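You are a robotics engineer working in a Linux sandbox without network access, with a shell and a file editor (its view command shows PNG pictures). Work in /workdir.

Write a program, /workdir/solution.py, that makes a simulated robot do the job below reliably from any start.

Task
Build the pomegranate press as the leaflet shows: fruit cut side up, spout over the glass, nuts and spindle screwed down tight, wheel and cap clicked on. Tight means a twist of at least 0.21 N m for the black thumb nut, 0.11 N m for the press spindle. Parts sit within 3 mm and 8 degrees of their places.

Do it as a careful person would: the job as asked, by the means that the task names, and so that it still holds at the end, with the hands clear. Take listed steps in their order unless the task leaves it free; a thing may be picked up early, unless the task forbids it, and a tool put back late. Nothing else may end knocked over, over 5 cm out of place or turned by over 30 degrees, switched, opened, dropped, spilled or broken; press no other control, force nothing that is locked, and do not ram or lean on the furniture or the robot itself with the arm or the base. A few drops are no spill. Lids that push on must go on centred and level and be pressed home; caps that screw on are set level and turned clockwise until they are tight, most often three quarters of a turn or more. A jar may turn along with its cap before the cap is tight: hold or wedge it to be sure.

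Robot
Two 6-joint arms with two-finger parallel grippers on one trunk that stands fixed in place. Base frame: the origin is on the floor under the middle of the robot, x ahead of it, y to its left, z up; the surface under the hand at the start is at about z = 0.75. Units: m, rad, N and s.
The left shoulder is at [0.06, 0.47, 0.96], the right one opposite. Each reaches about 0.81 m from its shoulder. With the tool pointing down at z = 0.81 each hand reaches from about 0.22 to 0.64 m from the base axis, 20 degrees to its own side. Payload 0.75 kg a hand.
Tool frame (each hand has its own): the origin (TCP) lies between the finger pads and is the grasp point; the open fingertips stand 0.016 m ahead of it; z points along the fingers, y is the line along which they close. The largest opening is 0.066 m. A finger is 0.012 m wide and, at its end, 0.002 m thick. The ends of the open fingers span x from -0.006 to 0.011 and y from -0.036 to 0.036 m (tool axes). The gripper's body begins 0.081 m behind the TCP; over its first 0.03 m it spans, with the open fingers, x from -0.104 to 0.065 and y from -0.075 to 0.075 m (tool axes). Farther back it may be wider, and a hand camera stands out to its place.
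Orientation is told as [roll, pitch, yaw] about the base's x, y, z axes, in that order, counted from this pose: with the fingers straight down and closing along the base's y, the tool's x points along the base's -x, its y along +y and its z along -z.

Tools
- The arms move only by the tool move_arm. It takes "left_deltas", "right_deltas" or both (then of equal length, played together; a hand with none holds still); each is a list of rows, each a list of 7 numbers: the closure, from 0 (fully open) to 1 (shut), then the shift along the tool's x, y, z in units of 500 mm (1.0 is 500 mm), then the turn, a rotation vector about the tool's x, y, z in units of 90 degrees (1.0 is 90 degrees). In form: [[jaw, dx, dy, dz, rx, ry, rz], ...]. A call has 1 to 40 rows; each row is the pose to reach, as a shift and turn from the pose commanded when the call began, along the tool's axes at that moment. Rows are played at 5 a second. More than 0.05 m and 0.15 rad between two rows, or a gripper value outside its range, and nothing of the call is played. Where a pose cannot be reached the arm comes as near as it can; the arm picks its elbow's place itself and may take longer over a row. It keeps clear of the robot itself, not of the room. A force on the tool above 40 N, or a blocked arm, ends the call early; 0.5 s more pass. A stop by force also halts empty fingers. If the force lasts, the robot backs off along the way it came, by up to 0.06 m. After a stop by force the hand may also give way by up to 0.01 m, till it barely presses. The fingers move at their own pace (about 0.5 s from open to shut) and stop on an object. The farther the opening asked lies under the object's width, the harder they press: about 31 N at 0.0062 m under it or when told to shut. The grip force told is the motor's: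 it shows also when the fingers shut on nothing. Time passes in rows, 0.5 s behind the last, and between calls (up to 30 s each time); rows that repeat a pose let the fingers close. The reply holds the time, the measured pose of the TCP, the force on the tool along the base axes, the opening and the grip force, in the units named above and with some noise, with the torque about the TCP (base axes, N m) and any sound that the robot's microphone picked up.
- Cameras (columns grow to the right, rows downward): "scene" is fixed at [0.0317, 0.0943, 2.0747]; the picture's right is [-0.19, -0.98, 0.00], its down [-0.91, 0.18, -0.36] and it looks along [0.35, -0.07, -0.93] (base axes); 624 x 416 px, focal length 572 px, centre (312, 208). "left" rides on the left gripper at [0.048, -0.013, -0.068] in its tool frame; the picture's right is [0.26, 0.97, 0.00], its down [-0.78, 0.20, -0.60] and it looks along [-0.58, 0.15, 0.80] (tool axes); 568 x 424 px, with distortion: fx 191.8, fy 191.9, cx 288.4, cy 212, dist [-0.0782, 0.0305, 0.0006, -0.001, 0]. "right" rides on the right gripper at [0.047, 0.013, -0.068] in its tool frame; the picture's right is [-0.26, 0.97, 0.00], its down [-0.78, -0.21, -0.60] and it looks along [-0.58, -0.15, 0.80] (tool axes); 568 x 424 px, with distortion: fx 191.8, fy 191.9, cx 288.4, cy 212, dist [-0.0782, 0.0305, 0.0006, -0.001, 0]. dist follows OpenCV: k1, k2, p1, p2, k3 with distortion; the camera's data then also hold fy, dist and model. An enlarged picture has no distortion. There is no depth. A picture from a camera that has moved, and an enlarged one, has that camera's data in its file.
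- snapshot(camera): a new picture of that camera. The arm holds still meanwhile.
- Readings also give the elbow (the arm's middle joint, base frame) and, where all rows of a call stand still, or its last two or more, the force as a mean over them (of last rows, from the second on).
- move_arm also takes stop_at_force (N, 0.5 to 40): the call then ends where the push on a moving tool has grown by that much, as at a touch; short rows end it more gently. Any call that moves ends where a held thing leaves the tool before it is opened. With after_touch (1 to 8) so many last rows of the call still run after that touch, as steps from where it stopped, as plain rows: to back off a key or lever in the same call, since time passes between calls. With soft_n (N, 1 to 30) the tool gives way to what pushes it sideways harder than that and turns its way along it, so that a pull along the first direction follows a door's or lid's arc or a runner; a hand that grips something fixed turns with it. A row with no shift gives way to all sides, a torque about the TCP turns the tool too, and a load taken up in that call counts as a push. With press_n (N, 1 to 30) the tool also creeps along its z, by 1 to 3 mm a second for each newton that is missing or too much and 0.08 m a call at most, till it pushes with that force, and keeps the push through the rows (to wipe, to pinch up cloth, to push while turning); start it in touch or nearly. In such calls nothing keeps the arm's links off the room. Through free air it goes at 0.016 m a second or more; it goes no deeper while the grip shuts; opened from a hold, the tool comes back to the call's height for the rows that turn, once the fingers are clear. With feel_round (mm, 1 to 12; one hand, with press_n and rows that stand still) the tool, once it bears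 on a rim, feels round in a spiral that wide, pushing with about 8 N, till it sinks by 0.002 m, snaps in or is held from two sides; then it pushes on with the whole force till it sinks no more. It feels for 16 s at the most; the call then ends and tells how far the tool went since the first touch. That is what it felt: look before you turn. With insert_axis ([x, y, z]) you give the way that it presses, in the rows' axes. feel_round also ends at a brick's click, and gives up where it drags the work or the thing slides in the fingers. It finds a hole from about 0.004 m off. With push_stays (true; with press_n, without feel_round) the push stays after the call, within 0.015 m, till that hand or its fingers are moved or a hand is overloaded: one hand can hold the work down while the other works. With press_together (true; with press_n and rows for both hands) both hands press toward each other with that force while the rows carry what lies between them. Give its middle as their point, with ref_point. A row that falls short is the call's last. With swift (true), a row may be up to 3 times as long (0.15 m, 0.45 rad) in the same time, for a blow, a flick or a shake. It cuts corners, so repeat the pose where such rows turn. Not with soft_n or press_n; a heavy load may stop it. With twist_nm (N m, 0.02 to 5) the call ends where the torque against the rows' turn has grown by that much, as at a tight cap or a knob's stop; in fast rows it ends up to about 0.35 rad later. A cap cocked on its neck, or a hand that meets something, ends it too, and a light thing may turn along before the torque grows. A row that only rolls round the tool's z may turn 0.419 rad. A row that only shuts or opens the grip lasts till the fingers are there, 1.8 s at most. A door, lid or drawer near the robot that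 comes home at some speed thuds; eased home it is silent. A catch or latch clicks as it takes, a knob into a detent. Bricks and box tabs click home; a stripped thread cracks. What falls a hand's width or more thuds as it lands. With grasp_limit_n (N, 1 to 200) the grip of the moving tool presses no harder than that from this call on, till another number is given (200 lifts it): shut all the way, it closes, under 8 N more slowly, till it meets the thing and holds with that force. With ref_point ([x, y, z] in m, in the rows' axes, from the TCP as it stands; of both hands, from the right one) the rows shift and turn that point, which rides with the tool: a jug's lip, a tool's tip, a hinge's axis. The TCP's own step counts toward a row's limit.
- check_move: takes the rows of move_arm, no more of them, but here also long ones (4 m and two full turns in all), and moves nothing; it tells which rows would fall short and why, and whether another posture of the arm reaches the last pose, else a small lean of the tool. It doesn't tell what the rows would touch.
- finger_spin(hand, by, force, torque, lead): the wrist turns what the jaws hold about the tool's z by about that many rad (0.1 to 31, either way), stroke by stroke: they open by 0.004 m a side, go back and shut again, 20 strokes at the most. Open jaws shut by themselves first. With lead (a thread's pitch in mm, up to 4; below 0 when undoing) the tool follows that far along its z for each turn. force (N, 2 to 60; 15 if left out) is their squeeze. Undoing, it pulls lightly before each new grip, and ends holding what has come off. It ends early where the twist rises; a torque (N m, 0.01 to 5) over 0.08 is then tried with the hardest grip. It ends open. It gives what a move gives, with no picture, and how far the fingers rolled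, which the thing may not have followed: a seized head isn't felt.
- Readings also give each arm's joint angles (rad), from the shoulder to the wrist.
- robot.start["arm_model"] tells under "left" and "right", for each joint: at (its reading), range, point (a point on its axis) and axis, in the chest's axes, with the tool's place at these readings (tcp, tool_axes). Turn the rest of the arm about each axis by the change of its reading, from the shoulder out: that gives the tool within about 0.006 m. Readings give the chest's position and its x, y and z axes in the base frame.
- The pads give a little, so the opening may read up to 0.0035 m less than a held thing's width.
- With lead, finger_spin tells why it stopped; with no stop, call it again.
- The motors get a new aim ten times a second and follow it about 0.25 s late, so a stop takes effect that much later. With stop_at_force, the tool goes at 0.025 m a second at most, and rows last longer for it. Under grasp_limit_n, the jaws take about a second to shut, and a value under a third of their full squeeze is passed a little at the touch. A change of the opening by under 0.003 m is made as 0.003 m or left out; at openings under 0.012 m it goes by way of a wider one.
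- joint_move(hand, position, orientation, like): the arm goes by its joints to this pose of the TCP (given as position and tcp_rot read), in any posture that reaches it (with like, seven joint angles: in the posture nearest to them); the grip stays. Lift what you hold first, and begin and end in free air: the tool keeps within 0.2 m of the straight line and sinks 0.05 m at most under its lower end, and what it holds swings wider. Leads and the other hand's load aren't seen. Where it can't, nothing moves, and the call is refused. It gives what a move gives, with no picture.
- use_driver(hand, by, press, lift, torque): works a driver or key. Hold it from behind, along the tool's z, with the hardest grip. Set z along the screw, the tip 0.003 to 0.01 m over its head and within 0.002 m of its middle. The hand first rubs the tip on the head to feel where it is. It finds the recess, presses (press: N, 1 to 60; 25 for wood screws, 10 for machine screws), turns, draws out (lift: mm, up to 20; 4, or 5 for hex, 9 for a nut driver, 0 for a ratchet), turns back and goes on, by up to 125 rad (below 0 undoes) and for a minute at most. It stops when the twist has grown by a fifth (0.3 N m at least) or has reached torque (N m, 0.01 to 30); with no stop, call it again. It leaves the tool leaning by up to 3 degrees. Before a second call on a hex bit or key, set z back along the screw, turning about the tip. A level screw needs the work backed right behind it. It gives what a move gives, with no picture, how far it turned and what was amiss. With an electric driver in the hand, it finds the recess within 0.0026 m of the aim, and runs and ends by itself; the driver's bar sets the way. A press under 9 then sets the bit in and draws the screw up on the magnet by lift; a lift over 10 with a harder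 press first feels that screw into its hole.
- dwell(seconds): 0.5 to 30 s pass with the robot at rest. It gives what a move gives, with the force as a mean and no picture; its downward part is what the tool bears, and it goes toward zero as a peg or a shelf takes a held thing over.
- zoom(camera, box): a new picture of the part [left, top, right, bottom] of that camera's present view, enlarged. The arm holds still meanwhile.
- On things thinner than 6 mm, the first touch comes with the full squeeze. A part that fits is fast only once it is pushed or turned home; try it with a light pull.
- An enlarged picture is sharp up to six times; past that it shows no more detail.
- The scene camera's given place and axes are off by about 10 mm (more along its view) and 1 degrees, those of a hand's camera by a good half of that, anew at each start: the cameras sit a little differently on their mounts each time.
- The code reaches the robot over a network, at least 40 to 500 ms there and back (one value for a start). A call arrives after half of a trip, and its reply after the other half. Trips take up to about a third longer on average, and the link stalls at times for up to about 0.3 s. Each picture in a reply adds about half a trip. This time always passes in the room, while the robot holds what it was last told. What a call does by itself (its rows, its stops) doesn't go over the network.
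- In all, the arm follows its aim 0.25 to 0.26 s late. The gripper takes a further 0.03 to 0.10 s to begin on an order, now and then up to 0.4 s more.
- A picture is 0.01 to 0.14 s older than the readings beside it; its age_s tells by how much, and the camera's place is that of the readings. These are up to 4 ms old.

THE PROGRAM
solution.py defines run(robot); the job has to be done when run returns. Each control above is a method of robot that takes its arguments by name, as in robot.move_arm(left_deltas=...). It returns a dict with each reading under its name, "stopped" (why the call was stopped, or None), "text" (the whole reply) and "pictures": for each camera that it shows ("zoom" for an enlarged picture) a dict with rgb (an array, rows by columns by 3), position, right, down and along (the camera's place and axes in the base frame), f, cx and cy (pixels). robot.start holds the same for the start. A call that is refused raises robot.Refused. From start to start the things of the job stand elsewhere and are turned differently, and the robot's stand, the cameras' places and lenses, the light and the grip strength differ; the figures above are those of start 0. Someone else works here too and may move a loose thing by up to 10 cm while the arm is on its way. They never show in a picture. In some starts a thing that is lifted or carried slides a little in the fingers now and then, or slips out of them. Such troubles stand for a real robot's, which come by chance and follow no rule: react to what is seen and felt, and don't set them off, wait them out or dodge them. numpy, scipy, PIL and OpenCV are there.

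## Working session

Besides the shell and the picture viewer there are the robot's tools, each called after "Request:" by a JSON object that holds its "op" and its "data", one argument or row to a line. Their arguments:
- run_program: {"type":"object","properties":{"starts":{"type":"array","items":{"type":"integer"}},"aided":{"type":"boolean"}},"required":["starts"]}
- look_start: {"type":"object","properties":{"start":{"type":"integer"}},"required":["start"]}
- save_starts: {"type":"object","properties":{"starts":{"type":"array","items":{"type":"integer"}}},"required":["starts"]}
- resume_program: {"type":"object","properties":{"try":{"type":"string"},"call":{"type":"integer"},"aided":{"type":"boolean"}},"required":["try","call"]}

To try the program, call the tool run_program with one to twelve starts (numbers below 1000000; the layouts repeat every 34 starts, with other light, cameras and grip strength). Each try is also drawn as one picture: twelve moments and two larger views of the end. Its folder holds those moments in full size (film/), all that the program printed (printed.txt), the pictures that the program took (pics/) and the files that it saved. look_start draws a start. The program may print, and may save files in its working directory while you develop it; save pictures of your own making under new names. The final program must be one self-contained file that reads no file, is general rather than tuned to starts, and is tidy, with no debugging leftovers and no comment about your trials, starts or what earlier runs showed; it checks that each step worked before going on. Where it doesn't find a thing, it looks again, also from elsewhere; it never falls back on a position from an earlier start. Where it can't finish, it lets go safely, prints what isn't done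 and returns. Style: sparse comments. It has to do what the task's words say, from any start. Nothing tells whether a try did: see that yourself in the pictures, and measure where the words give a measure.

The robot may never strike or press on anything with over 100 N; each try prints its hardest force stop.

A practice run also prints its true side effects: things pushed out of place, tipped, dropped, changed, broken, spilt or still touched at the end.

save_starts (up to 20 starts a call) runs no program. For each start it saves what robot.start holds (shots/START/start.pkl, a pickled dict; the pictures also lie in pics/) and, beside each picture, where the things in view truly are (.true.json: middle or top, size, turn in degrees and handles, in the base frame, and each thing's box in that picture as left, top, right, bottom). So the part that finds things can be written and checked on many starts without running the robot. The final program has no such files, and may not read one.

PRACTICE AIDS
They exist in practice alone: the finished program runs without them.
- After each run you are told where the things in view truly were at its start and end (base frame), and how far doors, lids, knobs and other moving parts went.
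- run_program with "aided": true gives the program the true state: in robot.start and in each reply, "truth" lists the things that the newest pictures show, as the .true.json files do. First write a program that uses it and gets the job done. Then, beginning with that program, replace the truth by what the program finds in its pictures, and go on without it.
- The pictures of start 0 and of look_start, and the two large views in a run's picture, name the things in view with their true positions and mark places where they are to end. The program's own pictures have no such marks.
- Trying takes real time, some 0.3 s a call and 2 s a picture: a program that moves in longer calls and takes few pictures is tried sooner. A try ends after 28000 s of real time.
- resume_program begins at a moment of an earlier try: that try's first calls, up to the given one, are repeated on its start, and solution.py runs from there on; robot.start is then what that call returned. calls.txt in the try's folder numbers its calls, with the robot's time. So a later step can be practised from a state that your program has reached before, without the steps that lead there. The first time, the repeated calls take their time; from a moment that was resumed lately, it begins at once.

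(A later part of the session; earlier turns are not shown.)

```bash
cd /workdir && wc -l src/*.py && cat src/a_geom.py src/b_shapes.py src/c_models.py
```

```text
   132 src/a_geom.py
   119 src/b_shapes.py
   168 src/c_models.py
   222 src/d_vision.py
   359 src/e_arm.py
   187 src/f_plan.py
   276 src/g_survey.py
   186 src/h_cell.py
   224 src/i_skills.py
   146 src/j1_drag.py
    73 src/j2_screw.py
   108 src/k_job.py
  2200 total
"""Builds the pomegranate press with two arms, guided by the scene camera and the hand cameras."""
import functools
import itertools
import math

import cv2
import numpy as np
from scipy.ndimage import maximum_filter
from scipy.spatial import ConvexHull
from scipy.spatial.transform import Rotation

MM = 0.001
DEG = math.pi / 180
TABLE = 0.75
UP = np.array([0.0, 0.0, 1.0])
HANDS = ("left", "right")


class Trouble(Exception):
    """A step did not work out."""


# ---------------------------------------------------------------- poses

def rot(v):
    return cv2.Rodrigues(np.array(v, float))[0]


def rotvec(R):
    return Rotation.from_matrix(R).as_rotvec()


def rx(a):
    c, s = math.cos(a), math.sin(a)
    return np.array([[1, 0, 0], [0, c, -s], [0, s, c]])


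def ry(a):
    c, s = math.cos(a), math.sin(a)
    return np.array([[c, 0, s], [0, 1, 0], [-s, 0, c]])


def rz(a):
    c, s = math.cos(a), math.sin(a)
    return np.array([[c, -s, 0], [s, c, 0], [0, 0, 1]])


def frame(p=(0, 0, 0), R=None):
    T = np.eye(4)
    T[:3, 3] = p
    if R is not None:
        T[:3, :3] = R
    return T


def inv(T):
    return frame(-T[:3, :3].T @ T[:3, 3], T[:3, :3].T)


def apply(T, points):
    return np.asarray(points) @ T[:3, :3].T + T[:3, 3]


def shifted(T, d):
    return frame(T[:3, 3] + d, T[:3, :3])


def raised(T, height):
    return shifted(T, UP * height)


def nudged(T, d):
    """T shifted by d[:3] and turned about its own origin by d[3:], both in outer axes."""
    return frame(T[:3, 3] + d[:3], rot(d[3:]) @ T[:3, :3])


def offset(A, B):
    return np.r_[B[:3, 3] - A[:3, 3], rotvec(B[:3, :3] @ A[:3, :3].T)]


def norm(v):
    return np.linalg.norm(v, axis=-1)


def unit(v):
    return v / np.maximum(norm(v), 1e-12)[..., None]


def wrap(a):
    return (a + math.pi) % math.tau - math.pi


def yaw_of(T):
    return math.atan2(T[1, 0] - T[0, 1], T[0, 0] + T[1, 1])


def tilt_of(T):
    return math.acos(min(1.0, max(-1.0, T[2, 2])))


def lies(T):
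    return tilt_of(T) > 25 * DEG


def level(T, height=TABLE):
    return frame((*T[:2, 3], height), rz(yaw_of(T)))


def heading(a):
    return np.array([math.cos(a), math.sin(a), 0.0])


def skew(v):
    return np.array([[0, -v[2], v[1]], [v[2], 0, -v[0]], [-v[1], v[0], 0]])


def lever(source, target):
    """Takes a small motion told at the point `source` to the same motion told at `target`."""
    M = np.eye(6)
    M[:3, 3:] = -skew(target - source)
    return M


def spread(shift, turn, R=None):
    """Square root of a pose's covariance, from standard deviations in mm and degrees along R's axes."""
    L = np.diag(np.r_[np.ones(3) * shift * MM, np.ones(3) * turn * DEG])
    return L if R is None else np.kron(np.eye(2), R) @ L


def root(covariance):
    values, vectors = np.linalg.eigh(covariance)
    return vectors * np.sqrt(np.maximum(values, 0))


# ---------------------------------------------------------------- solids

class Lathe:
    """A turned solid. The profile lists (radius, height) in mm, from the bottom round the outside to the top."""

    def __init__(self, profile, at=(0, 0, 0), R=None, faint=(), rough=()):
        self.profile = np.array(profile, float) * MM
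        self.T = frame(np.array(at) * MM, R)
        self.rims = [v for i, v in enumerate(self.profile) if v[0] > 0 and i not in faint]
        pairs = list(zip(self.profile, np.roll(self.profile, -1, 0)))
        self.flanks = [(a, b) for i, (a, b) in enumerate(pairs) if b[1] - a[1] > 1.4 * MM and i not in rough]
        self.flats = np.array([(a[1], *sorted((a[0], b[0]))) for a, b in pairs if a[1] == b[1]]).reshape(-1, 3)
        self.cones = np.array([(*a, *(b - a)) for a, b in pairs if a[1] != b[1] and a[0] + b[0] > 0])
        radius, low, high = self.profile[:, 0].max(), self.profile[:, 1].min(), self.profile[:, 1].max()
        self.corners = apply(self.T, list(itertools.product((-radius, radius), (-radius, radius), (low, high))))

    def edges(self, eye, step):
        eye = apply(inv(self.T), eye)
        points, tangents = [np.zeros((0, 3))], [np.zeros((0, 3))]
        for r, z in self.rims:
            a = np.linspace(0, math.tau, max(12, int(math.tau * r / step)), endpoint=False)
            points.append(np.c_[r * np.cos(a), r * np.sin(a), np.full(len(a), z)])
            tangents.append(np.c_[-np.sin(a), np.cos(a), 0 * a])
        for (r0, z0), (r1, z1) in self.flanks:
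            c = (r0 + (r1 - r0) * (eye[2] - z0) / (z1 - z0)) / max(math.hypot(eye[0], eye[1]), 1e-9)
            for side in (-1, 1) if abs(c) < 0.9 else ():
                out = heading(math.atan2(eye[1], eye[0]) + side * math.acos(c))
                line = line_samples(out * (r0 + 3e-5) + UP * z0, out * (r1 + 3e-5) + UP * z1, step)
                points.append(line[0])
                tangents.append(line[1])
        return apply(self.T, np.vstack(points)), np.vstack(tangents) @ self.T[:3, :3].T

    def hides(self, points, eye):
        P = apply(inv(self.T), points)
        D = apply(inv(self.T), eye) - P
        start = (0.5 * MM / norm(D))[:, None]
        px, py, pz, dx, dy, dz = (v[:, None] for v in (*P.T, *D.T))
        with np.errstate(divide="ignore", invalid="ignore"):
            t = (self.flats[:, 0] - pz) / dz
            r = np.hypot(px + t * dx, py + t * dy)
            hidden = ((t > start) & (t < 1) & (r > self.flats[:, 1]) & (r < self.flats[:, 2])).any(1)
            r0, z0, run, rise = self.cones.T
            k0, k1 = r0 + run / rise * (pz - z0), run / rise * dz
            a, b, c = dx * dx + dy * dy - k1 * k1, px * dx + py * dy - k0 * k1, px * px + py * py - k0 * k0
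            width = np.sqrt(b * b - a * c)
            for t in ((-b - width) / a, (-b + width) / a):
                along = (pz + t * dz - z0) / rise
                hidden |= ((t > start) & (t < 1) & (along > 0) & (along < 1)).any(1)
        return hidden


class Hull:
    """A convex solid, given by its corners in mm."""

    def __init__(self, corners, sharp=True):
        self.corners = np.array(corners, float) * MM
        hull = ConvexHull(self.corners)
        self.planes = np.unique(hull.equations.round(7), axis=0)
        creases = [tuple(np.intersect1d(hull.simplices[i], hull.simplices[j]))
                   for i, neighbours in enumerate(hull.neighbors) for j in neighbours
                   if sharp and hull.equations[i, :3] @ hull.equations[j, :3] < 0.9]
        self.lines = [self.corners[list(pair)] for pair in sorted(set(creases))]

    def edges(self, eye, step):
        lines = [(np.zeros((0, 3)), np.zeros((0, 3)))] + [line_samples(a, b, step) for a, b in self.lines]
        return np.vstack([p for p, _ in lines]), np.vstack([t for _, t in lines])

    def hides(self, points, eye):
        depth = points @ self.planes[:, :3].T + self.planes[:, 3] + 0.05 * MM
        rate = (eye - points) @ self.planes[:, :3].T
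        t = -depth / np.where(rate == 0, 1e-12, rate)
        return np.where(rate < 0, t, 0).max(1, initial=0) < np.where(rate >= 0, t, 1).min(1, initial=1)


def line_samples(a, b, step):
    n = max(1, int(norm(b - a) / step))
    return a + (np.arange(n)[:, None] + 0.5) / n * (b - a), np.tile(unit(b - a), (n, 1))


def box(x, y, z, R=None, sharp=True):
    corners = np.array(list(itertools.product(x, y, z)), float)
    return Hull(corners if R is None else corners @ R.T, sharp)


class Shape:
    def __init__(self, *solids, clear=False):
        self.solids, self.clear = solids, clear
        self.corners = np.vstack([s.corners for s in solids])
        self.middle = (self.corners.min(0) + self.corners.max(0)) / 2
        self.reach = norm(self.corners - self.middle).max()

    def edges(self, eye, step):
        parts = [s.edges(eye, step) for s in self.solids]
        return np.vstack([p for p, _ in parts]), np.vstack([t for _, t in parts])

    def hides(self, points, eye):
        hidden = np.zeros(len(points), bool)
        rays = points - eye
        nearest = np.clip(rays @ (self.middle - eye) / (rays * rays).sum(1), 0, 1)
        close = np.flatnonzero(norm(eye + rays * nearest[:, None] - self.middle) < self.reach)
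        for solid in self.solids if len(close) and not self.clear else ():
            hidden[close] |= solid.hides(points[close], eye)
        return hidden


class Posed:
    """A shape set at a pose, as one solid of a larger shape."""

    def __init__(self, shape, T):
        self.shape, self.T, self.corners = shape, T, apply(T, shape.corners)

    def edges(self, eye, step):
        points, tangents = self.shape.edges(apply(inv(self.T), eye), step)
        return apply(self.T, points), tangents @ self.T[:3, :3].T

    def hides(self, points, eye):
        return self.shape.hides(apply(inv(self.T), points), apply(inv(self.T), eye))


# ---------------------------------------------------------------- the things

def rounded_plate(x, y, z, fillet):
    levels = ((0, fillet), (0.3 * fillet, 0.3 * fillet), (fillet, 0))
    solids = [Hull([corner for a, b in levels for corner in itertools.product(
        (x[0] + a, x[1] - a), (y[0] + a, y[1] - a), (z[0] + b, z[1] - b))], sharp=False)]
    for (low, high), across, axis in ((x, y, 0), (y, x, 1)):
        profile = [(0, low + fillet), (fillet, low + fillet), (fillet, high - fillet), (0, high - fillet)]
        for side, level in itertools.product((across[0] + fillet, across[1] - fillet), (z[0] + fillet, z[1] - fillet)):
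            at, R = ((0, side, level), ry(90 * DEG)) if axis == 0 else ((side, 0, level), rx(-90 * DEG))
            solids.append(Lathe(profile, at, R, faint=range(4)))
    return solids


@functools.lru_cache(64)
def fingers(opening, pad=0.0):
    """Both fingers in the tool's frame; with a pad they are enlarged, to mask what they hide."""
    half, solids = opening / MM / 2, []
    for side in (-1, 1):
        tip = [(x, side * (half + y), 15.5 + pad) for x in (-1.6 - pad, 8.4 + pad) for y in (-pad, 1.8 + pad)]
        foot = [(x, side * (half + y), -40) for x in (-22 - pad, 18.9 + pad) for y in (5.5 - pad, 26.4 + pad)]
        solids.append(Hull(tip + foot))
        solids.append(box((-30, 27), (side * (half + 5), side * (half + 28)), (-62, -40), sharp=False))
    return Shape(*solids)


ROD_X, RING_Y = 72.1, -83.4
TAB = np.array([(x, y, z) for x, z in ((46.8, 72), (51.6, 72), (51.6, 79), (49.6, 79), (46.8, 76)) for y in (-6, 6)])
BASE = Shape(
    *rounded_plate((-94.9, 94.9), (-112.8, 55.4), (3.2, 15.8), 3.9),
    Lathe([(0, 15.8), (35.9, 15.8), (27.9, 23.9), (27.9, 66), (52, 66), (52, 72), (0, 72)]),
    Lathe([(21.3, 15.8), (24.8, 15.8), (24.8, 19.9), (21.3, 19.9)], (0, RING_Y, 0)),
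    *[Lathe([(0, 15.8), (3.9, 15.8), (3.9, 191), (2.8, 192.2), (0, 192.2)], (x, 0, 0)) for x in (-ROD_X, ROD_X)],
    *[Hull(TAB @ rz(a * DEG).T) for a in (45, 135, 225, 315)])
RACK = Shape(box((-99.7, 99.7), (-51.8, 51.8), (0, 9.8)),
             Lathe([(6.8, 10), (13, 10), (13, 33.4), (12.4, 34), (6.8, 34)], (55.3, 0.4, 0), faint=(0,)))
RACK_SEATS = {"washer": [(-60, -28, 18), (0, -28, 18)], "column": [(-75, 25.5, 10), (-20, 25.5, 10)]}
HOLDER = (55.3, 0.4, 10)


def post(radius, low, high, x=0.0, y=0.0, wall=0.0):
    """An obstacle is a row of: middle, half sizes, corner radius, wall (0 if solid), bottom and top."""
    return np.array([x, y, 0, 0, radius, wall, low, high]) * MM


def block(x, y, low, high):
    return np.array([np.mean(x), np.mean(y), (x[1] - x[0]) / 2, (y[1] - y[0]) / 2, 0, 0, low, high]) * MM


class Kind:
    """What a thing looks like, the room it takes and where it is gripped; lengths in mm.

    It is gripped `width` wide at the height `at`, on its axis or, by a wall, `aside` from it.
    `symmetry` is the turn after which it looks the same, 0 for a round thing; `marks` show how it is turned.
    """

    def __init__(self, shape, room, width=0, at=0, aside=0, spare=9, force=200, symmetry=0, marks=()):
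        self.shape, self.room, self.force, self.symmetry = shape, np.array(room), force, symmetry
        self.marks = np.reshape(marks, (-1, 3)) * MM
        self.width, self.at, self.aside = width * MM, at * MM, aside * MM
        self.open, self.ajar = min(width + 2 * spare, 66) * MM, min(width + (5 if width > 50 else 9), 66) * MM
        self.top = self.room[:, 7].max()
        self.radius = (norm(np.abs(self.room[:, :2]) + self.room[:, 2:4]) + self.room[:, 4]).max()
        ring = np.array([heading(a) for a in np.arange(12) * math.tau / 12])[:, :2]
        self.skins = []
        for x, y, hx, hy, r, _, low, high in self.room:
            plan = [(u, v) for u in np.linspace(-hx, hx, 2 + int(hx * 150)) for v in np.linspace(-hy, hy, 2 + int(hy * 150))]
            levels = np.linspace(low, high, 2 + int((high - low) * 60))
            self.skins.append(np.array([(x + u, y + v, z) for z in levels for u, v in (ring * r if r else plan)]))
        self.skin = np.vstack(self.skins)


def turned(profile, clear=False, **options):
    return Shape(Lathe(profile, **options), clear=clear)


KINDS = {
    "base": Kind(BASE, [block((-95, 95), (-113, 56), 0, 16), post(52, 16, 72), post(25, 16, 20, y=RING_Y),
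                        post(5, 16, 192, -ROD_X), post(5, 16, 192, ROD_X),
                        *[post(6, 72, 79, x, y) for x in (-35, 35) for y in (-35, 35)]], symmetry=math.tau),
    "rack": Kind(RACK, [block((-100, 100), (-52, 52), 0, 10), post(13, 10, 34, 55.3),
                        *[post(5, 10, 21, x, y) for x, y, _ in RACK_SEATS["washer"]],
                        *[post(4, 10, 50, x, y) for x, y, _ in RACK_SEATS["column"]]], symmetry=math.tau),
    "glass": Kind(turned([(0, 0), (20, 0), (19.85, 41.3), (19, 42), (18.2, 41.3), (17, 7.3), (0, 7.3)], clear=True),
                  [post(20, 0, 42)], 40, 31, force=15),
    "strainer": Kind(turned([(0, 0), (14, 0), (16.5, 12), (24.5, 12), (24.5, 15.3), (24.6, 21.4), (24, 22), (22, 22),
                             (21.4, 21.5), (21.4, 17), (16.7, 16), (16.2, 15.3), (15.6, 13.1), (13.1, 0.5), (0, 0.5)],
                            faint=(1, 2, 9), rough=(1,)),
                     [post(16.5, 0, 12), post(24.6, 12, 22)], 49, 18, force=20),
    "pan": Kind(Shape(Lathe([(0, 0), (45.5, 0), (46, 2.5), (46, 19.4), (45.5, 20), (43.6, 20), (43.1, 19.4), (43.1, 4),
                             (4.1, 4), (4.1, 8.6), (2.4, 10.1), (0, 10.1)], faint=(1, 7)),
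                      box((-7.85, -5.6), (-80, -45.5), (4.7, 12)), box((5.6, 7.85), (-80, -45.5), (4.7, 12)),
                      box((-7.85, 7.85), (-80, -45.5), (3.1, 4.7))),
                [post(46, 0, 4), post(46, 0, 20, wall=3), post(4, 4, 10), block((-8, 8), (-80, -46), 3, 12)],
                3, 12, aside=44.5, spare=7, symmetry=math.tau, marks=[(0, -60, 12), (0, -80, 8)]),
    "disc": Kind(turned([(5, 0), (29, 0.5), (29, 8.5), (28.5, 9), (5.5, 9), (5, 8.5)]), [post(29, 0, 9)], 58, 7.5),
    "fruit": Kind(turned([(0, 0), (14, 0), (21, 4.2), (25.8, 10.7), (28, 18), (28.1, 26.2), (0, 26.2)], faint=(1, 2, 3, 4)),
                  [post(22, 0, 8), post(28, 8, 27)], 56, 22, force=6),
    "basket": Kind(turned([(30.5, 0.3), (34, 0.4), (34, 49.4), (33.45, 50), (31, 50), (30.5, 49.4)]),
                   [post(34, 0, 50, wall=3.5)], 3.5, 44, aside=32.25, spare=7),
    "plate": Kind(turned([(0, 0), (29, 0.2), (29, 4.9), (28.1, 6), (9, 6), (9, 29.1), (8, 30), (0, 30)]),
                  [post(29, 0, 6), post(9, 6, 30)], 18, 20),
    "column": Kind(turned([(4.4, 0), (9.5, 0.5), (9.5, 139.3), (8.9, 140), (5.1, 140), (4.35, 139.2)], faint=(0,)),
                   [post(9.5, 0, 140)], 19, 120),
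    "crossbar": Kind(Shape(box((-88, 88), (-13.85, 13.85), (0.2, 13.8)),
                           *[Lathe([(0, 13.8), (4.6, 13.8), (4.6, 13.81), (0, 13.81)], (x, 0, 0), faint=(1,)) for x in (-ROD_X, ROD_X)],
                           Lathe([(6.45, 13.8), (13, 13.8), (13, 25.4), (12.4, 26), (7.05, 26), (6.45, 25.4)], faint=(0,))),
                     [block((-88, 88), (-14, 14), 0, 14), post(13, 14, 26)], 26, 21.5, symmetry=math.pi,
                     marks=[(-ROD_X - 8, 0, 14), (ROD_X + 8, 0, 14)]),
    "washer": Kind(turned([(4.55, 0), (12, 0.45), (12, 3.4), (11.5, 4), (5.1, 4), (4.55, 3.4)], faint=(0,)),
                   [post(12, 0, 4)], 24, 4.5, spare=6),
    "nut": Kind(turned([(4.3, 0), (9, 0), (9, 5.3), (16, 5.3), (16, 15.4), (15.4, 16), (4.9, 16), (4.3, 15.4)], faint=(0, 2)),
                [post(9, 0, 5), post(16.3, 5, 16)], 32, 11),
    "spindle": Kind(turned([(0, 0), (3.8, 0), (5.4, 3), (5.4, 38), (12.3, 38), (13, 38.7), (13, 53.3), (12.3, 54),
                            (4, 54), (4, 64), (3, 65), (0, 65)], faint=(2, 3, 4, 8)),
                    [post(6, 0, 38), post(13, 38, 54), post(4, 54, 65)], 26, 46),
    "wheel": Kind(turned([(0, 0), (9, 0), (9, 5), (29.1, 5), (29.1, 12.9), (27.1, 15), (23, 15), (21, 13), (5, 13), (5, 18.8),
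                          (4, 20), (0, 20)], faint=(1, 2)),
                  [post(9, 0, 5), post(29.2, 5, 15), post(5, 15, 20)], 58, 10.5),
    "cap": Kind(turned([(0, 0), (10.1, 0.3), (10.2, 11.5), (7.25, 14.5), (0, 14.5)]), [post(10.3, 0, 15)], 20, 8),
}
LOADED_RACK = Shape(*RACK.solids, *[Lathe(KINDS[name].shape.solids[0].profile / MM, at, faint=(0,))
                                    for name, seats in RACK_SEATS.items() for at in seats])


class Thing:
    """A thing whose pose is kept in the room's frame or in that of its parent: another thing or an arm."""

    def __init__(self, name, T=None):
        self.name, self.kind, self.pose, self.parent = name, KINDS[name], T, None

    @property
    def T(self):
        return self.pose if self.parent is None else self.parent.T @ self.pose

    @T.setter
    def T(self, T):
        self.pose = T if self.parent is None else inv(self.parent.T) @ T

    @property
    def holder(self):
        return None if self.parent is None or isinstance(self.parent, Thing) else self.parent

    def mount(self, parent, pose=None):
        T = self.T
        self.parent, self.pose = parent, pose
        if pose is None:
            self.T = T

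    def lose(self, why="is not where it was"):
        self.pose = self.parent = None
        raise Trouble(f"the {self.name} {why}")

    def obstacles(self, T=None):
        """The thing's obstacle rows in the room, each followed by the cosine and sine of its turn."""
        T, rows = self.T if T is None else T, []
        for x, y, hx, hy, r, wall, low, high in self.kind.room:
            ends, yaw = apply(T, [(x, y, low), (x, y, high)]), yaw_of(T)
            if tilt_of(T) > 8 * DEG:
                run = ends[1] - ends[0]
                girth = r + math.hypot(hx, hy)
                slope = girth * math.sin(tilt_of(T))
                hx, hy, r, wall, yaw = norm(run[:2]) / 2 + girth * abs(T[2, 2]), girth, 0, 0, math.atan2(run[1], run[0])
                ends[:, 2] = ends[:, 2].min() - slope, ends[:, 2].max() + slope
            rows.append([*ends.mean(0)[:2], hx, hy, r, wall, *ends[:, 2], math.cos(yaw), math.sin(yaw)])
        return np.array(rows)
```

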